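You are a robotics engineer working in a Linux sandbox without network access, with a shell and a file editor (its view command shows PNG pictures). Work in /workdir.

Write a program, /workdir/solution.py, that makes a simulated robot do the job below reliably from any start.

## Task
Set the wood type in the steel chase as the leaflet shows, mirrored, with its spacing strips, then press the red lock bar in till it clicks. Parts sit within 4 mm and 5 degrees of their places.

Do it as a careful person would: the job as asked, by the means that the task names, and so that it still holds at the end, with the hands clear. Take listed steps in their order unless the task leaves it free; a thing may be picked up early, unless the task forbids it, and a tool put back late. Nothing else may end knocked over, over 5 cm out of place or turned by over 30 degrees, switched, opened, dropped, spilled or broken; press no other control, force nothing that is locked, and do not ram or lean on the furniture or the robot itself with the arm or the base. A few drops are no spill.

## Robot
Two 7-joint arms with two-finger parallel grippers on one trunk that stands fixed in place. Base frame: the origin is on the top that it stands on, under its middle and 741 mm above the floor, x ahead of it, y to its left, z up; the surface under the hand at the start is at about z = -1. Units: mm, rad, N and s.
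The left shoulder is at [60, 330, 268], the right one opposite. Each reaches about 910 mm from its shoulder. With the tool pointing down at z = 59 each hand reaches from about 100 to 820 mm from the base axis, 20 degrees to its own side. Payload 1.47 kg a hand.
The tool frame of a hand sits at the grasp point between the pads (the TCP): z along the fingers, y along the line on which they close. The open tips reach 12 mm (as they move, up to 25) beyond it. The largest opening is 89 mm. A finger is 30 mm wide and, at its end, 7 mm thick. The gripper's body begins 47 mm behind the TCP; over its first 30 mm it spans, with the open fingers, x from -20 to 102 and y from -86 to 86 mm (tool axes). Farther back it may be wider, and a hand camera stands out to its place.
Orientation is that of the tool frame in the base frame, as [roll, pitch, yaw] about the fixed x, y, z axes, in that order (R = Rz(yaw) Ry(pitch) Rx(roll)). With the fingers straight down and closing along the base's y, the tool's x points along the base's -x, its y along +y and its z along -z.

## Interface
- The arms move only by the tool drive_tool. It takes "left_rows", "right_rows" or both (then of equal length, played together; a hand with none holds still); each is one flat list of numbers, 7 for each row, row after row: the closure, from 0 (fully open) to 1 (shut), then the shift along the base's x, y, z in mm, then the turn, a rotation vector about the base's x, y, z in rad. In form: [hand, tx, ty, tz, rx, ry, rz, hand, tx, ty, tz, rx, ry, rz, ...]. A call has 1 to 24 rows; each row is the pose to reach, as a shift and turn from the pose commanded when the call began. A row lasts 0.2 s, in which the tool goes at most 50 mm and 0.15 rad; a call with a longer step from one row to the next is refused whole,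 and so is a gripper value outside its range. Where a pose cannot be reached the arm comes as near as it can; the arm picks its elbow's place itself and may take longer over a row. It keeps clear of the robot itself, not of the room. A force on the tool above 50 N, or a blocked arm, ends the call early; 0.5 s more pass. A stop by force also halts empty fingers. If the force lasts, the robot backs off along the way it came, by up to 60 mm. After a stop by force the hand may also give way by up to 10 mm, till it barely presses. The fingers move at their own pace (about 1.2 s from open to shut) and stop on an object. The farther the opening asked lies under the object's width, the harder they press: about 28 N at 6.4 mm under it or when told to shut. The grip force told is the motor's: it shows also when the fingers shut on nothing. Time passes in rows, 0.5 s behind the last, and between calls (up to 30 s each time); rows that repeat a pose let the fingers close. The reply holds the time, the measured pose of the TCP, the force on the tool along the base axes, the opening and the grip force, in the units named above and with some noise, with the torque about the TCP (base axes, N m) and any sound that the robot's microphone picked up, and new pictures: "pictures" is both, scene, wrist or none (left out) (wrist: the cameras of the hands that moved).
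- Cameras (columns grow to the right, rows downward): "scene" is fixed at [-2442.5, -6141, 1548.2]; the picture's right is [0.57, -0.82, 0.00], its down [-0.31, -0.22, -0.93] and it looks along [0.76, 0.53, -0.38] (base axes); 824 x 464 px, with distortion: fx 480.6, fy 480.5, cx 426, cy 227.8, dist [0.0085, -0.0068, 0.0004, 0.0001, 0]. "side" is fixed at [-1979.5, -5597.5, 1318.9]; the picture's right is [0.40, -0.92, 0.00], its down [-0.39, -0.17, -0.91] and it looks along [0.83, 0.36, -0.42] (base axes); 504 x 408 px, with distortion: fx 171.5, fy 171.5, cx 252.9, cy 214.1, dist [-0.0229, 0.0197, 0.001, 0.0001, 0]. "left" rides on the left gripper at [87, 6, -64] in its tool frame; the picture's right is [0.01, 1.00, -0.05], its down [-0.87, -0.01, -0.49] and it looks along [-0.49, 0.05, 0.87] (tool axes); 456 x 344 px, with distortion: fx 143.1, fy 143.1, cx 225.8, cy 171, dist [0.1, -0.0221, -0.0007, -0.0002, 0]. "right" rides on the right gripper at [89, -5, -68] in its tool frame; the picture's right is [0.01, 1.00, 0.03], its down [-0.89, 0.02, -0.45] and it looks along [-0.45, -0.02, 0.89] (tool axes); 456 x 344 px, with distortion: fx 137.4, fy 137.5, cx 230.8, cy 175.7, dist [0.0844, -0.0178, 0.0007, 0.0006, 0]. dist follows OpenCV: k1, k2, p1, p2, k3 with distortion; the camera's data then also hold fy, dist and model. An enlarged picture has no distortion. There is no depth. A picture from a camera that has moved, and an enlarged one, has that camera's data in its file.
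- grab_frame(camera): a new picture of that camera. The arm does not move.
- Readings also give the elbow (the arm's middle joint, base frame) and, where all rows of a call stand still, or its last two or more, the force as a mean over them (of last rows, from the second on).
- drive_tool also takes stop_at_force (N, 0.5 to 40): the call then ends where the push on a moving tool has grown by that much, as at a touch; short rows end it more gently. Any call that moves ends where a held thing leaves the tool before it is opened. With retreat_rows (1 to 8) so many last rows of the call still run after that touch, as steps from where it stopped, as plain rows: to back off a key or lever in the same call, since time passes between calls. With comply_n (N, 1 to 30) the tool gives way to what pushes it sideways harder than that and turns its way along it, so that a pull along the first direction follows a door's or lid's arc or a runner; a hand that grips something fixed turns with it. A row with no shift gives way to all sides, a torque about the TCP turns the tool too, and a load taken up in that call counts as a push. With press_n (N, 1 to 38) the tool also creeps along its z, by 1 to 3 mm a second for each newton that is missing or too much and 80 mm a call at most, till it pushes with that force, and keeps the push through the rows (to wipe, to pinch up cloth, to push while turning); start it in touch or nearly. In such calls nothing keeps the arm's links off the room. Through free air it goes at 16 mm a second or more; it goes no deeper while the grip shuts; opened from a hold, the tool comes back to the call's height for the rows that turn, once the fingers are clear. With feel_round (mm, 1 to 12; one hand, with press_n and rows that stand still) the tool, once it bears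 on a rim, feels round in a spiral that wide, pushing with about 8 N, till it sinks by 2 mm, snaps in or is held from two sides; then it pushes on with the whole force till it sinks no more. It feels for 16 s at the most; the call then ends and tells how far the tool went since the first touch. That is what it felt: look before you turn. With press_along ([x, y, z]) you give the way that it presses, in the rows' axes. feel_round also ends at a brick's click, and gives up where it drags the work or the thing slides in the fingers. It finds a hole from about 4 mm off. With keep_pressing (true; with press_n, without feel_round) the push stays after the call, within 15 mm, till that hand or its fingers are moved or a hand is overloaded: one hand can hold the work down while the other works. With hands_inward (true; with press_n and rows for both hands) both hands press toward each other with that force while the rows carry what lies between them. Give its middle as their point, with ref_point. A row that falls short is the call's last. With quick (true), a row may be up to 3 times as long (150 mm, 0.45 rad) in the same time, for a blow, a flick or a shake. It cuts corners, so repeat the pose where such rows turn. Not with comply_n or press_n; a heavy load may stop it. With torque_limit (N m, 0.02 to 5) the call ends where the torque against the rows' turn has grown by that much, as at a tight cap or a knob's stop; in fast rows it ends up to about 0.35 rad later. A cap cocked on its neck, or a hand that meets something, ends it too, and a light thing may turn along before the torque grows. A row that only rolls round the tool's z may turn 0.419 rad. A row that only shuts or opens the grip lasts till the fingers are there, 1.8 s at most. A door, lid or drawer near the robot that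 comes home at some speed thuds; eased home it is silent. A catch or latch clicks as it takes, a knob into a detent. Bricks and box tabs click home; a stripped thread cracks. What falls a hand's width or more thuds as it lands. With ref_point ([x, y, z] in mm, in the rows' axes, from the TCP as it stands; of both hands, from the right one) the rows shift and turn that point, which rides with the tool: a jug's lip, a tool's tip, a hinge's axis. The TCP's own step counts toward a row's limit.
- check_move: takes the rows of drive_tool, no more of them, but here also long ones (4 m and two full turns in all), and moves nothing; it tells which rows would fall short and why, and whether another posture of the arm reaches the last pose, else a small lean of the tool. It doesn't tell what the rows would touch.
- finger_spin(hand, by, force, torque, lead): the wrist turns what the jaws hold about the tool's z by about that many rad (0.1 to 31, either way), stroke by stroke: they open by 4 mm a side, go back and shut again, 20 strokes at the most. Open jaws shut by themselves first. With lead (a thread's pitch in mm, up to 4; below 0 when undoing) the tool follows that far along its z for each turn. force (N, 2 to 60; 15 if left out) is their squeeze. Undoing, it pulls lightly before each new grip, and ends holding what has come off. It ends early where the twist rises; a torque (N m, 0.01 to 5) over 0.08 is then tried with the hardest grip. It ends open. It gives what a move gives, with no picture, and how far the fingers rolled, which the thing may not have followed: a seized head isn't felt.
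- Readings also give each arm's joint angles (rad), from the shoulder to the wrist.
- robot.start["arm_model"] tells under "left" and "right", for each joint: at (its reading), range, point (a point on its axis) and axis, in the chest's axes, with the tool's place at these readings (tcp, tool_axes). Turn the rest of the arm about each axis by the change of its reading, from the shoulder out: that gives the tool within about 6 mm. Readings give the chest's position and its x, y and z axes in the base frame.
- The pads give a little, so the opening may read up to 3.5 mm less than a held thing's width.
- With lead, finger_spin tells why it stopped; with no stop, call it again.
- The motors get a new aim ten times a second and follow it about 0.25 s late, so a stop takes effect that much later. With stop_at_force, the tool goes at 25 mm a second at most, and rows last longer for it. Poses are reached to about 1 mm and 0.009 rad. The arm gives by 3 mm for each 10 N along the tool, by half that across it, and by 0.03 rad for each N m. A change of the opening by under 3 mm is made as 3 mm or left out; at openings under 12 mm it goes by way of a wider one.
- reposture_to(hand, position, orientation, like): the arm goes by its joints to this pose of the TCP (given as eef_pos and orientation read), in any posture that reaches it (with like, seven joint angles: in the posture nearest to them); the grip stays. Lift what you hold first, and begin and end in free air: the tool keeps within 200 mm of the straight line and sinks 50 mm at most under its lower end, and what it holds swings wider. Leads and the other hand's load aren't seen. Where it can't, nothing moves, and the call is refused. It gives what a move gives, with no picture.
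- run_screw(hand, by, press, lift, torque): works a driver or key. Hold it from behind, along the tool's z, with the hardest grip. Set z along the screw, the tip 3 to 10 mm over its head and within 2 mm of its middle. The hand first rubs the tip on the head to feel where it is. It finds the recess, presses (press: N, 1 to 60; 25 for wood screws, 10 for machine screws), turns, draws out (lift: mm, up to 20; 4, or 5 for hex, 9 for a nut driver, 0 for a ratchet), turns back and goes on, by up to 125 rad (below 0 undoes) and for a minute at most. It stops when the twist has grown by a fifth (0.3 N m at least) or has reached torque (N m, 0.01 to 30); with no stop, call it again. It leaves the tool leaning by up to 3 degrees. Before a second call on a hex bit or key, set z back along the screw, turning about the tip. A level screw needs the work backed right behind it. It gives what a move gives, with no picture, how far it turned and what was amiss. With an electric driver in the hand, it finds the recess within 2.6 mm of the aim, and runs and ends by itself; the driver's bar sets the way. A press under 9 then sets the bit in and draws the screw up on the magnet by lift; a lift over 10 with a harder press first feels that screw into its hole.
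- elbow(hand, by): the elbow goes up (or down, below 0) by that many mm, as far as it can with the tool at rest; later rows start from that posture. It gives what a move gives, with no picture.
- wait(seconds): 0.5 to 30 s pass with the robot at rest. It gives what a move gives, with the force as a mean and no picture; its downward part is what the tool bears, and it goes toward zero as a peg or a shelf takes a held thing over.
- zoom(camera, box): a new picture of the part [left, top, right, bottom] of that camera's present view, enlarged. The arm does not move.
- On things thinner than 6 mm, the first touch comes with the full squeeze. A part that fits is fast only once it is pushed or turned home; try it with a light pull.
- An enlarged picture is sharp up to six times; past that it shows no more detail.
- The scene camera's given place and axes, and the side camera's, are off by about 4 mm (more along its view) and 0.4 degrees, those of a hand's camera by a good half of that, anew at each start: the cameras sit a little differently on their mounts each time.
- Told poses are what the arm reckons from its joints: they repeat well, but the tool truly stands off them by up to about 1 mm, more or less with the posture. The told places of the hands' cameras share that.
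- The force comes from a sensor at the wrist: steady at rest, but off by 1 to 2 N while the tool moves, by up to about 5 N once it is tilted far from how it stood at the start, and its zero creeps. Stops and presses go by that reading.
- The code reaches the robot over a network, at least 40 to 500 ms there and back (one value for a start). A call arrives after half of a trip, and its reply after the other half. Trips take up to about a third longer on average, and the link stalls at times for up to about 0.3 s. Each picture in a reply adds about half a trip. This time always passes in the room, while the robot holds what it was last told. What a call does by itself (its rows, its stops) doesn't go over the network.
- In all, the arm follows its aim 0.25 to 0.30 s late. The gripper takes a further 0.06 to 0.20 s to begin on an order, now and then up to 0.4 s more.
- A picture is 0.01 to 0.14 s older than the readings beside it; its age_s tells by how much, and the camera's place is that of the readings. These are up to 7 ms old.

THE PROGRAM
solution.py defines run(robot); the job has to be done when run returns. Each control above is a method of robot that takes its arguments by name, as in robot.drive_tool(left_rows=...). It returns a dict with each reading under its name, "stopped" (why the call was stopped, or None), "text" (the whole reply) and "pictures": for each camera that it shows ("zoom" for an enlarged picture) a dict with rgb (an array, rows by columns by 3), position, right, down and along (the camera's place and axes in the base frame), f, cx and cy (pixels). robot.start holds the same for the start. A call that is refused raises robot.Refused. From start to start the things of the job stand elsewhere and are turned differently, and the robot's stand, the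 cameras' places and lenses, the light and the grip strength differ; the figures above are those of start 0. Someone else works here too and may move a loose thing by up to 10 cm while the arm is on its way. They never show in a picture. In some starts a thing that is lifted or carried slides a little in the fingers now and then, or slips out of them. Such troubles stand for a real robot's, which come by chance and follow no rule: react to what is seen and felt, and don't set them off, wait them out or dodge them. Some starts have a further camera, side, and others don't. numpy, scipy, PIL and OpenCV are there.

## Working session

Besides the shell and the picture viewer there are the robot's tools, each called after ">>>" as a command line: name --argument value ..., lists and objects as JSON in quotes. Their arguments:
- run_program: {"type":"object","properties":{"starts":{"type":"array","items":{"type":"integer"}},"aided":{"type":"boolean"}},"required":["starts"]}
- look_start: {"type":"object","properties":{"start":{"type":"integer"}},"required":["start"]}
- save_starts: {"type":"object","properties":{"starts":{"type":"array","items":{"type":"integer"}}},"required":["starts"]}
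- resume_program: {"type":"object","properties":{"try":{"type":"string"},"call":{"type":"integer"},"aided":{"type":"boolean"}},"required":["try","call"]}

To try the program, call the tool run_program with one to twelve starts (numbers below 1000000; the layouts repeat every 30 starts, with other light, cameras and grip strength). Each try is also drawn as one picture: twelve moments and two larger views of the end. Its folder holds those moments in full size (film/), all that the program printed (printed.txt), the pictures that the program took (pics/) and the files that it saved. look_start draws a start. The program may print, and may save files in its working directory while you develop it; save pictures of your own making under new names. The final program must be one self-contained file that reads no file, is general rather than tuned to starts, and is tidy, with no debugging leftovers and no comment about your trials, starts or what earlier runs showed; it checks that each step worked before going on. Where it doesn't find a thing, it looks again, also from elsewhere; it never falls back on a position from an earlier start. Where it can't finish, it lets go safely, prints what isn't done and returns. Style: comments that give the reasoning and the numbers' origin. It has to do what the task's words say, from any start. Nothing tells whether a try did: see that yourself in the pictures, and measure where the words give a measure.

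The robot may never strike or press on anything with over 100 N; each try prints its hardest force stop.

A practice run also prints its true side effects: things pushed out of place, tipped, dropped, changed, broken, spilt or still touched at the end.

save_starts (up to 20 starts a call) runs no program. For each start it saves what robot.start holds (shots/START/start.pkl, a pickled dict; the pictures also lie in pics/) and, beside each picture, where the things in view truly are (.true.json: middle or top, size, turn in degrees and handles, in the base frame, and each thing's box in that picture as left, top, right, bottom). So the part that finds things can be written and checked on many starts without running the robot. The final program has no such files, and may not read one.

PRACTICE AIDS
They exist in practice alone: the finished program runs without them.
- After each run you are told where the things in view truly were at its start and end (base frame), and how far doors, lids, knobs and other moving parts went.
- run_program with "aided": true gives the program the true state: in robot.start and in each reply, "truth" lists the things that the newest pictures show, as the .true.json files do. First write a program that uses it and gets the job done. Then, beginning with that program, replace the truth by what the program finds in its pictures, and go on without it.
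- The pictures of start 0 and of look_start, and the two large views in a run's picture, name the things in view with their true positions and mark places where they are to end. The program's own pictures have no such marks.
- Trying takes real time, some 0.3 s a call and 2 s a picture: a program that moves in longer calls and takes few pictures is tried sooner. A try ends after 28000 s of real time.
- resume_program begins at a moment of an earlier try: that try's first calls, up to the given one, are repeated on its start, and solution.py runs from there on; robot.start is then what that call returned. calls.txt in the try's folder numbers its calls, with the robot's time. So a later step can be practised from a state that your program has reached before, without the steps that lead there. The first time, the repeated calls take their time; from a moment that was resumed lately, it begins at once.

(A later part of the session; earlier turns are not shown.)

```bash
cd /workdir && cat src/50_bench.py
```

```text
# --------------------------------------------------------------------------------------
# The bench: what lies where, and ways for the arms between it all
# --------------------------------------------------------------------------------------

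HOVER = 42.0  # a lifted part clears set type (27 high), and falls softly if it slips
ALOFT = 345.0  # the fingers clear the leaflet (265 high)
TIGHT = 0.2  # the least share of a comfortable distance that still counts as clear
MOST_LEAN = 1.15  # of the tool; farther, and the gripper's body meets the table
# The camera post between the arms: foot, neck, plate and pole.
POST = [drum(pose(), 57, 58), drum(pose(), 38, 90), box(pose(), (-85, -26, 85), (70, 26, 108), 15),
        box(pose(), (-90, -22, 100), (22, 22, 800), 20)]


def way_up(tool, height=HOVER):
    """Two poses by which the tool rises: back along its fingers, then straight up."""
    back = tool @ pose(z=-min(height, 25))
    return back, raised(back, tool[2, 3] + height - back[2, 3])


class Bench:
    def __init__(self, robot):
        self.robot = robot
        self.arms = [Arm(robot, "left"), Arm(robot, "right")]
        self.busy = None  # the arm that is over the table; the other one waits at its side
        self.slots = list(leaflet_steps())
        self.chase = Thing("chase")
        self.parts = [Thing(slot.name) for slot in self.slots]
        self.things = [self.chase, *self.parts, *map(Thing, BYSTANDERS)]

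    def lying(self, *but):
        """The things whose place is known and that no hand holds."""
        return [thing for thing in self.things if thing.where is not None and thing not in but
                and all(arm.held is not thing for arm in self.arms)]

    def filled(self):
        return [slot for slot in self.slots if slot.offset is not None]

    def holder(self):
        return next((arm for arm in self.arms if arm.held), None)

    def solids(self, *but):
        return [solid for thing in self.lying(*but) for solid in thing.solids()]

    def feet(self):
        """The robot's own fixed parts: the post, and each arm's flange, column and plug."""
        solids = list(POST)
        for arm in self.arms:
            foot = pose(*arm.shoulder[:2])
            solids += [drum(foot, 63, 14), drum(foot, 58, 220), box(foot, (-105, -30, 0), (0, 30, 55))]
        return solids

    def room(self, arm, joints, in_hand, but=()):
        """For each posture, the least distance to anything as a share of what is comfortable:
        30 mm from what is tall, 15 from the robot, 8 from low things and 5 from the table."""
        centres, radii = arm.balls(joints, in_hand)
        other = self.arms[arm is self.arms[0]]
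        other_centres, other_radii = other.balls(other.joints[None], hand_balls(other.gap)[:7])

        def between(a, a_radii, b, b_radii):
            return (norm(a[:, :, None] - b[:, None], axis=-1) - a_radii[:, None] - b_radii).min((1, 2))

        shares = [between(centres, radii, other_centres, other_radii) / 30,
                  between(centres[:, 10:], radii[10:], centres[:, :5], radii[:5]) / 15,
                  (centres[..., 2] - radii - arm.table).min(1) / 5]
        # The robot often refuses to bring a hand within 45 mm of the other arm's column.
        obstacles = [(solid, 15) for solid in self.feet()] + [(drum(pose(*other.shoulder[:2]), 62, 360), 45)]
        obstacles += [(solid, 30 if thing.kind.size[2] > 40 else 8)
                      for thing in self.lying(*but) for solid in thing.solids()]
        shares += [(box_distance(centres[:, 5:], solid) - radii[5:]).min(1) / comfort for solid, comfort in obstacles]
        return np.min(shares, 0)

    def room_at(self, arm, tools, gap, but=(), hover=HOVER):
        """For each tool pose, the room on the way down to it: -1 if it is out of reach, and
        less for each mishap at a like pose, so that another one is tried."""
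        tools = np.array(tools)
        joints, good = arm.solve([(tool, *way_up(tool, hover)) for tool in tools])
        good = good.reshape(-1, 3).all(1) & (tools[:, 2, 2] < -np.cos(MOST_LEAN))
        result = np.full(len(tools), -1.0)
        if good.any():
            joints = joints[good.repeat(3)]
            rooms = np.minimum(self.room(arm, joints, hand_balls(gap), but), arm.ease(joints))
            result[good] = rooms.reshape(-1, 3).min(1).clip(None, 1)
        for mishap in arm.mishaps:
            unlike = norm((tools - mishap)[:, :2, 3], axis=1) / 60 + norm(rotvec(inv(mishap) @ tools), axis=1) / 0.5
            result *= np.where(unlike < 1, 0.6, 1)
        return result

    def routes(self, arm, goal):
        """Clear ways to a pose as lists of stations, the best first: straight there, or
        higher, or along another circle round the shoulder, or round a corner near an end."""
        in_hand = hand_balls(arm.gap)
        if arm.held:
            load = arm.held.balls()
            in_hand = np.vstack([in_hand, np.c_[apply(arm.hold, load[:, :3]), load[:, 3]]])
        start, end = arm.polar(arm.aim), arm.polar(goal)
        top = max(start[2], end[2])
        detours = [[np.r_[at[0], radius or at[1], height, at[3:]] for at in (start, end)]
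                   for height in np.unique(np.clip([top, top + 50, top + 150, ALOFT], 0, max(top, ALOFT)))
                   for radius in (None, 250, 330, 450)]
        detours += [[arm.polar(pose(*shift) @ at)] for at in (arm.aim, goal)
                    for shift in (*ring(8, 110), *ring(8, 220))]
        found = []
        for detour in [[], *detours]:
            tools = arm.stations([start, *detour, end])
            joints, good = arm.solve(tools)
            if not good.all():
                continue
            joints = np.vstack([arm.joints, joints])
            # About how far the hand goes for a radian of each joint; check every 15 mm.
            lengths = norm(np.diff(joints, axis=0) * [600, 500, 300, 400, 200, 250, 100], axis=1)
            room = self.room(arm, np.vstack([np.linspace(a, b, int(length / 15) + 2) for a, b, length
                                             in zip(joints, joints[1:], lengths)]), in_hand)
            if room.min() >= min(TIGHT, room[0] - 0.05):
                fall = (max(tool[2, 3] for tool in tools) - top) * bool(arm.held)  # loads are kept low
                found.append((lengths.sum() + 300 * np.maximum(1 - room, 0).sum() + 10 * fall, tools))
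                if room.min() >= 1 and not detour:
                    yield found.pop()[1]
        yield from (tools for _, tools in sorted(found, key=lambda route: route[0]))

    def go(self, arm, goal):
        """Take an arm to a pose. The robot refuses a move that would meet itself; then
        another way is tried."""
        if apply(arm.aim, (0, 0, tip_reach(arm.gap)))[2] < arm.table + 35:  # left low by some trouble
            arm.drive(*way_up(arm.aim), step=8)
        for refusals in range(3):
            tools = next(itertools.islice(self.routes(arm, goal), refusals, None), None)
            if tools is None:
                break
            try:
                for tool in tools:
                    arm.reposture(tool)
                return
            except self.robot.Refused:
                continue
        arm.mishaps += [goal] * 2
        raise Trouble(f"the {arm.name} arm has no clear way")

    def park(self, arm):
        self.go(arm, arm.from_polar(arm.side * 1.9, 380, ALOFT, arm.side * np.pi / 2))

    def travel(self, arm, goal):
        if self.busy not in (arm, None):
            self.park(self.busy)
        self.busy = arm
        self.go(arm, goal)

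    # Looking for things.

    def overview(self, arm):
        """The view between the camera's plumb line and the fingers, in two halves."""
        return Picture([arm.zoom((left, -0.62), (left + 1.1, 0.24)) for left in (-1.05, -0.05)], arm)

    def survey(self, radius=380, spin=np.pi / 2):
        """Look from an arc round each shoulder; that covers all that the arms can reach."""
        pictures = []
        for arm in self.arms:
            for bearing in np.linspace(1.9, -1.1, 7):
                tool = arm.from_polar(arm.side * bearing, radius, ALOFT, arm.side * spin)
                try:
                    self.travel(arm, tool)
                except Trouble:
                    continue
                pictures.append(self.overview(arm))
        self.recognise(pictures)

    def hover_near(self, arm, place, height, spin):
        """Go to the clear pose at this height that is nearest to being above a place."""
        bearing, radius = arm.polar(pose(*place[:2, 3], height) @ DOWN)[:2]
        tools = [arm.from_polar(bearing + turn, np.clip(radius + out, 240, 660), arm.table + height, spin)
                 for turn in np.linspace(-0.45, 0.45, 7) for out in range(-160, 81, 40)]
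        costs = [apart(tool, place) - 300 * room
                 for tool, room in zip(tools, self.room_at(arm, tools, arm.gap, hover=0))]
        self.travel(arm, tools[np.argmin(costs)])

    def viewer(self, place):
        """The arm that is best placed to look at a place; changing arms takes time."""
        return self.holder() or min(self.arms, key=lambda arm: abs(apart(place, pose(*arm.shoulder)) - 430)
                                    + 200 * (arm is not self.busy))

    def look_round(self, place):
        """Views of a place from three sides; from lower down if a held part could fall."""
        arm, pictures = self.viewer(place), []
        for spin in sorted((-2.1, 0, 2.1), reverse=bool(arm.polar(arm.aim)[3] > 0)):
            with suppress(Trouble):
                self.hover_near(arm, place, 110 if arm.held else 170, spin)
                pictures.append(self.overview(arm))
        if not pictures:
            raise Trouble("no hand could get a view")
        return pictures

    def recognise(self, pictures):
        """Find the missing things in pictures, and those that are plainly no longer where
        they lay. The chase's band and the lock bar pass for a strip as well, so they claim
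        their places first; else the best evidence does."""
        for thing in self.lying(self.chase, *(slot.part for slot in self.filled())):
            fits = [Fit([picture], thing.kind.outline, thing.where, blockers=self.blockers(thing), glare=True)
                    for picture in pictures]
            if thing.kind.size[2] < 40 and max(f.seen for f in fits) > 0.8 and max(f.score for f in fits) < 0.3:
                thing.where = None
        missing = [thing for thing in self.things if thing.where is None]
        level = np.mean([picture.arm.table for picture in pictures])
        found = [(name != "chase", name != "lock bar", -evidence, name, where)
                 for name in sorted({thing.name for thing in missing})
                 for evidence, where in sightings(pictures, KINDS[name], level) if evidence > 0.5]
        for *_, name, where in sorted(found, key=lambda entry: entry[:3]):
            thing = next((thing for thing in missing if thing.name == name and thing.where is None), None)
            if thing and all(apart(where @ thing.kind.key_middle, other.where @ other.kind.key_middle) > 19
                             for other in self.lying() if other is not self.chase or thing.kind.size[0] > 100):
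                self.put(thing, where)

    def put(self, thing, where):
        """Note a thing's pose; what is set in the chase goes with it."""
        thing.where = where
        if thing is self.chase:
            for slot in self.filled():
                slot.part.where = where @ slot.seat @ slot.offset

    def in_chase(self, thing, where):
        return thing in self.parts and all(np.abs(inv(self.chase.where) @ where)[:2, 3] < (90, 75))

    def settled(self, thing, where, within=4.5):
        """A pose that is nearly flat on the table or on the bed, put exactly there."""
        if thing.name.endswith("strip") and lean_of(where) > 2:  # either face may be up
            where = where @ pose(z=thing.kind.size[2], rx=np.pi)
        level = self.chase.where[2, 3] + BED if self.in_chase(thing, where) else self.busy.table
        stand, size = min(thing.kind.stands(), key=lambda face: lean_of(where @ face[0]))
        flat = pose(*apply(where @ stand, UP * size / 2)[:2], level, rz=yaw_of(where @ stand)) @ inv(stand)
        return flat if np.abs(apply(where - flat, thing.corners())[:, 2]).max() < within else where

    def outline_of(self, thing, where):
        """What shows well of a thing. The bed mirrors the sides of type and its neighbours
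        are wood too, so there its face counts alone. What is set helps to place the chase."""
        if thing is self.chase:
            return np.concatenate([thing.kind.outline] + [moved(slot.part.kind.first, slot.seat @ slot.offset)
                                                          for slot in self.filled() if slot.name != "brown strip"])
        flat_type = thing.name in TYPE and lean_of(where) < 0.2
        return thing.kind.first if flat_type and self.in_chase(thing, where) else thing.kind.outline

    def measure(self, pictures, thing, guesses, spread=(5, 5, 0.7, 0.003, 0.003, 0.1), reaches=(5, 3, 1.5, 1)):
        """The best fit of a thing in close pictures; spread is along the table's axes. If type
        has shifted, the chase fits better without it."""
        def fitted(outline, guess):
            along_own_axes = np.sqrt(np.reshape(spread, (2, 3)) ** 2 @ guess[:3, :3] ** 2).ravel()
            return Fit(pictures, outline, guess, along_own_axes, reaches, self.blockers(thing), glare=True)

        fit = max((fitted(self.outline_of(thing, guess), guess) for guess in guesses), key=lambda fit: fit.evidence)
        if thing is self.chase and self.filled() and fit.score <= 0.7:
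            bare = max((fitted(thing.kind.outline, guess) for guess in guesses), key=lambda fit: fit.evidence)
            return max(fit, bare, key=lambda fit: fit.score)
        return fit

    def inspect(self, thing, place):
        """Look for a thing round a place; a part may lie any way up, and on other things.
        True if it is found in the middle of the views."""
        pictures = self.look_round(place)
        kind, table = thing.kind, self.busy.table
        guesses = [pose(*place[:2, 3], table, rz=yaw_of(place))]
        for height in (0,) if thing is self.chase else (2, 14, 26):
            guesses += sum(likely_places(pictures, kind, table + height, 4), [])
        if thing is not self.chase:
            solids = [box(pose(), (-2000, -2000, -200), (2000, 2000, table))]
            solids += [solid for solid in self.solids(thing) if box_distance(place[:3, 3], solid) < 300]
            guesses = likely_poses(pictures, kind, guesses, guesses[0], solids)
            guesses += [self.settled(thing, guess, 15) for guess in guesses]
            guesses = [guess for guess in guesses
                       if min(box_distance((guess @ kind.middle)[:3, 3], solid) for solid in solids) > 0]
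        thing.where = None
        if guesses:
            fit = self.measure(pictures, thing, guesses, (5, 5, 5, 0.1, 0.1, 0.1), (4, 2.5, 1.5, 1))
            if fit.score > 0.6 and fit.evidence > 15:
                self.put(thing, self.settled(thing, fit.where))
        central = thing.where is not None and apart(thing.where, place) < 70
        self.recognise(pictures)
        return central

    def search(self, thing, near):
        """Look for a lost thing round a place, in widening rings, and all over the table."""
        def round_about(shifts):
            return [partial(self.inspect, thing, pose(*shift) @ near) for shift in shifts]

        thing.where = None
        for look in (*round_about([(0, 0)]), self.survey, *round_about(ring(5, 90)),
                     partial(self.survey, 300, -np.pi / 2), *round_about(ring(10, 190))):
            with suppress(Trouble):
                if not look() and thing.where is not None:
                    self.inspect(thing, thing.where)
            if thing.where is not None:
                return
        raise GiveUp(f"the {thing.name} is nowhere to be seen")

    def blockers(self, thing):
        """What may hide a thing's outline: nothing flat, but the chase's walls its own band."""
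        solids = self.feet() + self.solids(thing is not self.chase and thing)
        for arm in self.arms:
            if arm.held not in (None, thing):
                arm.held.where = arm.tool @ arm.hold
                solids += arm.held.solids()
        return [solid for solid in solids if solid[1][2] > BED]

    def sight(self, arm, thing):
        """Measure a thing from where the hand is. If it doesn't show there, it is searched
        for, and the step has to begin again."""
        kind, last = thing.kind, self.settled(thing, thing.where)
        self.put(thing, last)
        outline = self.outline_of(thing, last)
        picture = arm.look_at(apply(last, outline["point"] + 14 * outline["faces"][:, 0]))
        fit = self.measure([picture], thing, [last], reaches=(2.5, 1.5, 1))
        if (fit.score < 0.9 or fit.weakest < 0.7) and lean_of(last) < 0.2:
            places = sum(likely_places([picture], kind, last[2, 3], 3), [last])
            near = (max(15, kind.size[0] / 2), 15)  # a strip that has moved lengthwise still half fits
            wider = self.measure([picture], thing, [at for at in places if all(np.abs(inv(last) @ at)[:2, 3] < near)])
            if wider.evidence > fit.evidence + 8:
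                fit = wider
        if fit.score > 0.7 and (fit.seen > 0.5 or outline is not kind.first):  # strokes look alike
            turns = round(yaw_of(inv(fit.where) @ last) / kind.period)
            self.put(thing, fit.where @ pose(rz=turns * kind.period))
        elif not thing.is_confirmed():
            self.search_again(thing)

    def search_again(self, thing):
        """Search for a thing that one view didn't show. If it is there after all, that view
        was at fault, and the next like it is not to hold the work up."""
        last = thing.where
        self.search(thing, last)
        thing.confirmed = apart(thing.where, last) < 3
        raise Trouble(f"the {thing.name} had to be looked for")

    def sight_held(self, arm):
        """Measure how a part sits in the fingers; it can slide and swivel between the pads.
        True if it shows there; of a strip, the end has to show as well as the sides."""
        part, pads = arm.held, arm.tool @ pose(z=tip_reach(arm.gap) - 5)
        hold = inv(pads) @ arm.tool @ arm.hold
        picture = arm.look_at(apply(pads @ hold, part.corners(10)))
        outline, fits = moved(part.kind.outline, hold), []
        for swivel in np.array([0, -1, 1, -2, 2]) * 14 / part.kind.size.max():
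            fits.append(Fit([picture], outline, pads @ pose(ry=swivel), (4, 2, 3, 0.01, 0.1, 0.02),
                            (5, 3, 1.5, 1), glare=True))
            if fits[-1].score > 0.9:
                break
        fit = max(fits, key=lambda fit: fit.evidence)
        if part.name in TYPE and fit.seen < 0.5:  # a side alone fits many poses, so a slide has to be plain
            firm = Fit([picture], outline, pads, (1, 1, 1, 0.01, 0.02, 0.01), (2, 1.5, 1), glare=True)
            fit = firm if firm.evidence > fit.evidence - 25 else fit
        if fit.score > 0.6:
            arm.hold = inv(arm.tool) @ fit.where @ hold
        return fit.score > 0.6 and (fit.weakest > 0.3 or not part.name.endswith("strip"))

    def fit_mount(self, pictures, level, doubt):
        """The pose of the chase, within doubt of a level, and the error of the camera's mount
        with which all pictures agree about it."""
        guess = pose(*self.chase.where[:2, 3], level, rz=yaw_of(self.chase.where))

        def chase_as_told(x):
            return [picture.camera @ inv(picture.camera @ pose(*x[6:])) @ guess @ pose(*x[:6]) for picture in pictures]

        spread = (5, 5, doubt, 0, 0, 0.05, 2.5, 2.5, 4, 0.004, 0.004, 0.004)
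        x, edges = adjust(pictures, self.chase.kind.outline, chase_as_told, spread, (14, 10, 6, 4, 3, 2))
        near = [np.sum(np.abs(e.misses(where)) < 1.2) / max(e.counts.sum(), 1) for e, where in zip(edges, chase_as_told(x))]
        if sorted(near)[1] < 0.5:  # one view may be lost to glare
            self.chase.where = None
            raise Trouble("the views of the chase don't agree")
        return guess @ pose(*x[:6]), pose(*x[6:])

    def calibrate(self, arm):
        """A camera sits a few mm off its told place. Find by how much, from views of the
        chase from all round and from the height of its bed, which the fingers feel."""
        def view():
            outline = self.chase.kind.outline
            return arm.look_at(apply(self.chase.where, outline["point"] + 20 * outline["faces"][:, 0]))

        arm.set_gap(0)
        pictures = []
        for spin, height in ((2.3, 150), (0.8, 70), (-0.8, 150), (-2.3, 70)):
            self.hover_near(arm, self.chase.where @ pose(y=-35), height, arm.side * spin)
            pictures.append(view())
        self.chase.where = self.fit_mount(pictures, arm.table, 5)[0]

        tools = [self.chase.where @ pose(x, y, BED + 10 + tip_reach(0), rz=turn) @ DOWN
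                 for x in (0, -55, 55) for y in (0, -40, 40) for turn in np.arange(4) * np.pi / 2]
        tool = tools[np.argmax(self.room_at(arm, tools, 0, [self.chase]))]
        self.travel(arm, raised(tool, HOVER))
        pictures.append(view())
        touched = (arm.drive(tool, step=DESCENT, stop_at_force=5)["stopped"]
                   or arm.drive(raised(tool, -20), step=FEELING, stop_at_force=3)["stopped"])
        arm.read(self.robot.wait(seconds=0.5))
        table = arm.tool[2, 3] - tip_reach(0) - BED
        arm.drive(raised(tool, HOVER))
        if not touched or abs(table - self.chase.where[2, 3]) > 8:
            raise Trouble("the chase's bed was not felt where it was seen")
        self.chase.where, arm.mount_error = self.fit_mount(pictures, table, 0.01)
        arm.calibrated = True
        for other in self.arms:
            if other is arm or not other.calibrated:
                other.table = table
```

```bash
cd /workdir && cat src/40_arm.py
```

```text
# --------------------------------------------------------------------------------------
# The arms
# --------------------------------------------------------------------------------------

# From robot.start["arm_model"] with all readings turned back to zero: the joints turn
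# about z, y, z, y, z, y, z, and these are the steps from each joint to the next.
LINKS = np.array([[0, 0, 0], [0, 0, 0], [52.5, 0, 293], [-77.5, 0, 342.5], [0, 0, 0],
                  [-76, 0, 97], [0, 0, 149.8]])
JOINT_MARGIN = np.array([0.3, 0.3, 0.3, 0.04, 0.3, 0.3, 0.13])  # at a limit the elbow drops
JOINT_COMFORT = np.array([0.4, 0.2, 0.4, 0.15, 0.4, 0.15, 0.5])  # to spare for corrections
FULL_GAP = 89.0
PAD_HALF = 15.0
GIVE = 0.3  # mm that the arm gives along the tool for each N
# Steps per row of 0.2 s. A stop comes 0.3 s late, so speed sets how hard a touch is.
DESCENT = 2.4  # where nothing should be in the way
FEELING = 0.5  # where a touch is expected


def tip_reach(gap):
    """How far the fingertips stand beyond the TCP: they swing on 55 mm links, from
    12 mm when open to 25 mm."""
    return np.sqrt(55.0 ** 2 - (gap / 2 - 9.0) ** 2) - 30.0


def hand_boxes(tool, gap):
    """Pads, finger backs, knuckles and body (measured with the other hand's camera)."""
    tip, y = tip_reach(gap), gap / 2
    solids = [box(tool, (-27, -52, -160), (27, 52, -42))]
    for s in (-1, 1):
        solids += [box(tool, (-16, s * (y - 0.5), tip - 42), (16, s * (y + 7), tip + 1)),
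                   box(tool, (-10, s * y, tip - 42), (10, s * (y + 13), tip - 6)),
                   box(tool, (-15, s * (y - 8), -50), (15, s * (y + 25), tip - 38)),
                   box(tool, (-9, s * y, -70), (9, s * (y + 48), tip - 50))]
    return solids


def hand_balls(gap):
    """The hand as balls (x, y, z, radius) in the tool frame, for keeping it clear."""
    tip, y = tip_reach(gap), gap / 2
    balls = [(91, 0, -87, 24), (55, 0, -115, 15), (-42, 0, -96, 22), (-42, 0, -117, 22),
             (0, 0, -165, 40), (0, 0, -210, 40), (0, 0, -255, 42)]
    for s in (-1, 1):
        balls += [(0, s * 25, -72, 32), (0, s * 14, -120, 38), (0, s * (y + 34), tip - 74, 15),
                  (0, s * (y + 20), tip - 58, 12), (0, s * (y + 7), tip - 44, 12)]
        balls += [(x, s * (y + 3), tip - z, 3.2) for x in (-12, -4, 4, 12) for z in (3.2, 18, 34)]
        balls += [(x, s * (y + 9), tip - z, 3.2) for x in (-6, 6) for z in (10, 22)]
    return np.array(balls, float)


class Arm:
    """One arm: its readings, kinematics, camera and plain moves."""

    def __init__(self, robot, name):
        self.robot, self.name = robot, name
        start = robot.start
        model = start["arm_model"][name]
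        self.shoulder = np.add(model["point"][0], start["chest position"])
        self.side = np.sign(self.shoulder[1])
        self.sense = np.ones(7)  # one arm counts its z joints the other way round
        self.sense[::2] = np.sign(model["axis"][0][2])
        self.low = np.array(model["range"])[:, 0] + JOINT_MARGIN
        self.high = np.array(model["range"])[:, 1] - JOINT_MARGIN
        self.low[[3, 5]] = 0.7, 0.2  # the elbow is straight at 0.4 rad and the wrist at 0
        self.held = None  # the part in the fingers
        self.hold = None  # its pose in the tool frame
        self.clicked = False  # whether a catch was heard while this arm worked
        self.mishaps = []  # tool poses that were refused or met something
        self.read(start)
        self.aim = self.tool  # the commanded pose, from which drive_tool's rows count
        self.closure = 0.0
        self.lens = start["pictures"][name]
        self.mount = inv(self.tool) @ camera_pose(self.lens)
        self.mount_error, self.calibrated = np.eye(4), False
        self.table = 0.0  # the table's height as this arm reckons it

    def read(self, reply):
        self.tool = pose(*reply[self.name + "_eef_pos"])
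        self.tool[:3, :3] = Rotation.from_euler("xyz", reply[self.name + "_orientation"]).as_matrix()
        self.joints = np.array(reply[self.name + "_joint angles"]) * self.sense
        self.gap = reply[self.name + "_finger_gap"]
        self.squeeze = reply[self.name + "_finger_force"]
        self.force = np.array(reply[self.name + "_ft_force"])
        self.clicked |= any(sound in str(reply.get("heard")) for sound in ("snap", "click"))
        if self.held and (self.gap < FULL_GAP * (1 - self.closure) + 3 or "left the tool" in str(reply["stopped"])):
            part, self.held, self.aim = self.held, None, self.tool
            part.where = None
            raise Trouble(f"the {part.name} slipped out of the fingers")
        return reply

    # Kinematics, for many postures at once.

    def chain(self, joints):
        """The tool poses, and the origins and axes of the seven links."""
        turn, origin = np.eye(3), np.tile(self.shoulder, (len(joints), 1))
        origins, turns = [], []
        for i, link in enumerate(LINKS):
            turn = turn @ Rotation.from_rotvec(joints[:, [i]] * np.eye(3)[2 - i % 2]).as_matrix()
            origins.append(origin)
            turns.append(turn)
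            origin = origin + turn @ link
        tools = np.tile(np.eye(4), (len(joints), 1, 1))
        tools[:, :3, :3], tools[:, :3, 3] = turn * [-1, -1, 1], origin
        return tools, origins, turns

    def solve(self, tools):
        """Elbow-up postures for tool poses, and which of the poses they reach."""
        tools = np.array(tools).reshape(-1, 4, 4)
        wrist = tools[:, :3, 3] - tools[:, :3, 2] * LINKS[5:, 2].sum() - self.shoulder
        joints = np.tile([0, 0.1, 0, 2.2, 0, 0.85, 0], (len(tools), 1))
        joints[:, 0] = np.arctan2(wrist[:, 1], wrist[:, 0])
        joints[:, 6] = wrap(joints[:, 0] - np.arctan2(tools[:, 1, 0], tools[:, 0, 0]))
        free = np.array([1, 1, 0, 1, 1, 1, 1])  # the third joint at zero keeps the elbow up
        for _ in range(16):
            now, origins, turns = self.chain(joints)
            miss = np.hstack([(tools - now)[:, :3, 3] / 300, rotvec(tools @ inv(now))])
            if np.abs(miss).max() < 1e-4:
                break
            axes = [turns[i][:, :, 2 - i % 2] for i in range(7)]
            jacobian = free * np.stack([np.hstack([np.cross(a, now[:, :3, 3] - o) / 300, a])
                                        for a, o in zip(axes, origins)], 2)
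            across = jacobian.transpose(0, 2, 1)
            step = (across @ np.linalg.solve(jacobian @ across + 1e-5 * np.eye(6), miss[..., None]))[..., 0]
            joints += step / np.maximum(1, np.abs(step).max(1, keepdims=True) / 0.4)
        joints[:, 6] = wrap(joints[:, 6])
        return joints, (np.abs(miss).max(1) < 1e-3) & (self.ease(joints) > 0)

    def ease(self, joints):
        """How far postures are from the nearest joint limit, as a share of what is comfortable."""
        return (np.minimum(joints - self.low, self.high - joints) / JOINT_COMFORT).min(1)

    def balls(self, joints, in_hand):
        """The arm in these postures, with balls that ride on the tool, as centres and radii.
        The first five are the shoulder and upper arm, the next five the forearm."""
        tools, origins, turns = self.chain(joints)
        links = [(0, 0, 0, 0, 55), (0, 0, -80, 0, 52), (1, 0, -80, 70, 48), (1, 0, -40, 140, 55),
                 (2, 10, 0, 210, 55), (3, 0, 0, 0, 85), (3, -50, 0, 90, 80), (3, -77, 0, 180, 50),
                 (3, -77, 0, 260, 60), (4, 0, 0, 0, 65)]
        centres = np.stack([origins[i] + turns[i] @ at for i, *at, _ in links], 1)
        riders = in_hand[:, :3] @ tools[:, :3, :3].transpose(0, 2, 1) + tools[:, None, :3, 3]
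        return np.hstack([centres, riders]), np.r_[[link[-1] for link in links], in_hand[:, 3]]

    def polar(self, tool):
        """A pose as (bearing, radius, height, spin, lean about two axes) round the shoulder.
        Straight lines in these numbers go round the arm's own foot and never take the
        last joint through its stop."""
        x, y = tool[:2, 3] - self.shoulder[:2]
        bearing = np.arctan2(y, x)
        local = pose(rz=-bearing) @ tool
        axis = np.cross([0, 0, -1], local[:3, 2])
        lean = axis / (norm(axis) + 1e-12) * lean_of(local @ DOWN)
        spin = yaw_of(pose(0, 0, 0, *-lean) @ local)
        last_joint = self.solve(tool)[0][0, 6]
        spin = wrap(spin + last_joint) - last_joint
        return np.array([bearing, np.hypot(x, y), tool[2, 3], spin, lean[0], lean[1]])

    def from_polar(self, bearing, radius, height, spin=0.0, lean_x=0.0, lean_y=0.0):
        return (pose(*self.shoulder[:2], rz=bearing) @ pose(radius, 0, height, lean_x, lean_y)
                @ pose(rz=spin) @ DOWN)

    def stations(self, corners):
        """Poses along straight lines between polar poses, so close together that a move by
        the joints from one to the next keeps near those lines."""
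        tools = []
        for a, b in zip(corners, corners[1:]):
            change = np.abs(b - a) / [1.1, 170, 200, 7, 0.5, 0.5]
            count = int(np.ceil(change.max() - 0.02))
            tools += [self.from_polar(*(a + (b - a) * (i + 1) / count)) for i in range(count)]
        return [*tools[:-1], self.from_polar(*corners[-1])]

    # Moves.

    def drive(self, *goals, step=25.0, **options):
        """Go through poses in straight lines, step mm to a row. Returns the last reply;
        after a stop the remaining rows are left out."""
        tools, last = [], self.aim
        for goal in goals:
            shift, turn = goal[:3, 3] - last[:3, 3], rotvec(goal @ inv(last))
            count = int(max(norm(shift) / step, norm(turn) / min(0.14, step / 80))) + 1
            for share in np.arange(1, count + 1) / count:
                tools.append(pose(0, 0, 0, *turn * share) @ last)
                tools[-1][:3, 3] = last[:3, 3] + shift * share
            last = goal
        while tools:
            rows = []
            for tool in tools[:24]:
                turn = rotvec(tool @ inv(self.aim))
                if norm(turn) > 2.9:  # a rotation vector flips over at half a turn
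                    break
                rows.append([self.closure, *(tool[:3, 3] - self.aim[:3, 3]), *turn])
            reply = self.read(self.robot.drive_tool(**{self.name + "_rows": np.ravel(rows).tolist()}, **options))
            self.aim, tools = tools[len(rows) - 1], tools[len(rows):]
            miss = inv(self.aim) @ self.tool
            if reply["stopped"]:
                self.aim = self.tool
                break
            if "press_n" in options:
                self.aim = raised(self.tool, -GIVE * self.force[2])
            elif norm(miss[:3, 3]) > 8 + GIVE * norm(self.force) or norm(rotvec(miss)) > 0.05:
                self.mishaps += [self.aim] * 4
                self.aim = self.tool
                raise Trouble(f"the {self.name} arm fell short of a pose")
        return reply

    def reposture(self, tool):
        """Go by the joints to a pose, in the elbow-up posture; long rows let the elbow drift."""
        joints = self.solve(tool)[0][0]
        reply = self.read(self.robot.reposture_to(
            hand=self.name, position=tool[:3, 3].tolist(), like=(joints * self.sense).tolist(),
            orientation=Rotation.from_matrix(tool[:3, :3]).as_euler("xyz").tolist()))
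        self.aim = self.tool if reply["stopped"] else tool
        if reply["stopped"]:
            raise Trouble(f"the {self.name} arm was stopped: {reply['stopped']}")

    def set_gap(self, gap):
        closure = float(np.clip(1 - gap / FULL_GAP, 0, 1))
        if abs(closure - self.closure) > 0.01:
            self.closure = closure
            self.drive(self.aim, self.aim)

    def zoom(self, low, high):
        """An enlarged picture of the view between two corners, given as x / z and y / z in
        the camera's axes."""
        lens = self.lens
        height, width = lens["rgb"].shape[:2]
        corners = np.clip([low, high], -1.7, 1.7)
        square = np.minimum((corners ** 2).sum(1, keepdims=True), 3)
        corners = corners * (1 + lens["dist"][0] * square + lens["dist"][1] * square ** 2)
        corners = corners * lens["f"] + [lens["cx"], lens["cy"]]
        size = np.array([width, height])
        half = np.clip((corners[1] - corners[0]) / 2, size / 12, size / 2)  # sharp up to six times
        middle = np.clip(corners.mean(0), half, size - half)
        reply = self.robot.zoom(camera=self.name, box=np.r_[middle - half, middle + half].tolist())
        return reply["pictures"]["zoom"]

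    def look_at(self, points):
        """An enlarged picture that holds these points."""
        seen = apply(inv(self.tool @ self.mount), points)
        seen = seen[:, :2] / np.maximum(seen[:, 2:], 10)
        return Picture([self.zoom(seen.min(0), seen.max(0))], self)
```

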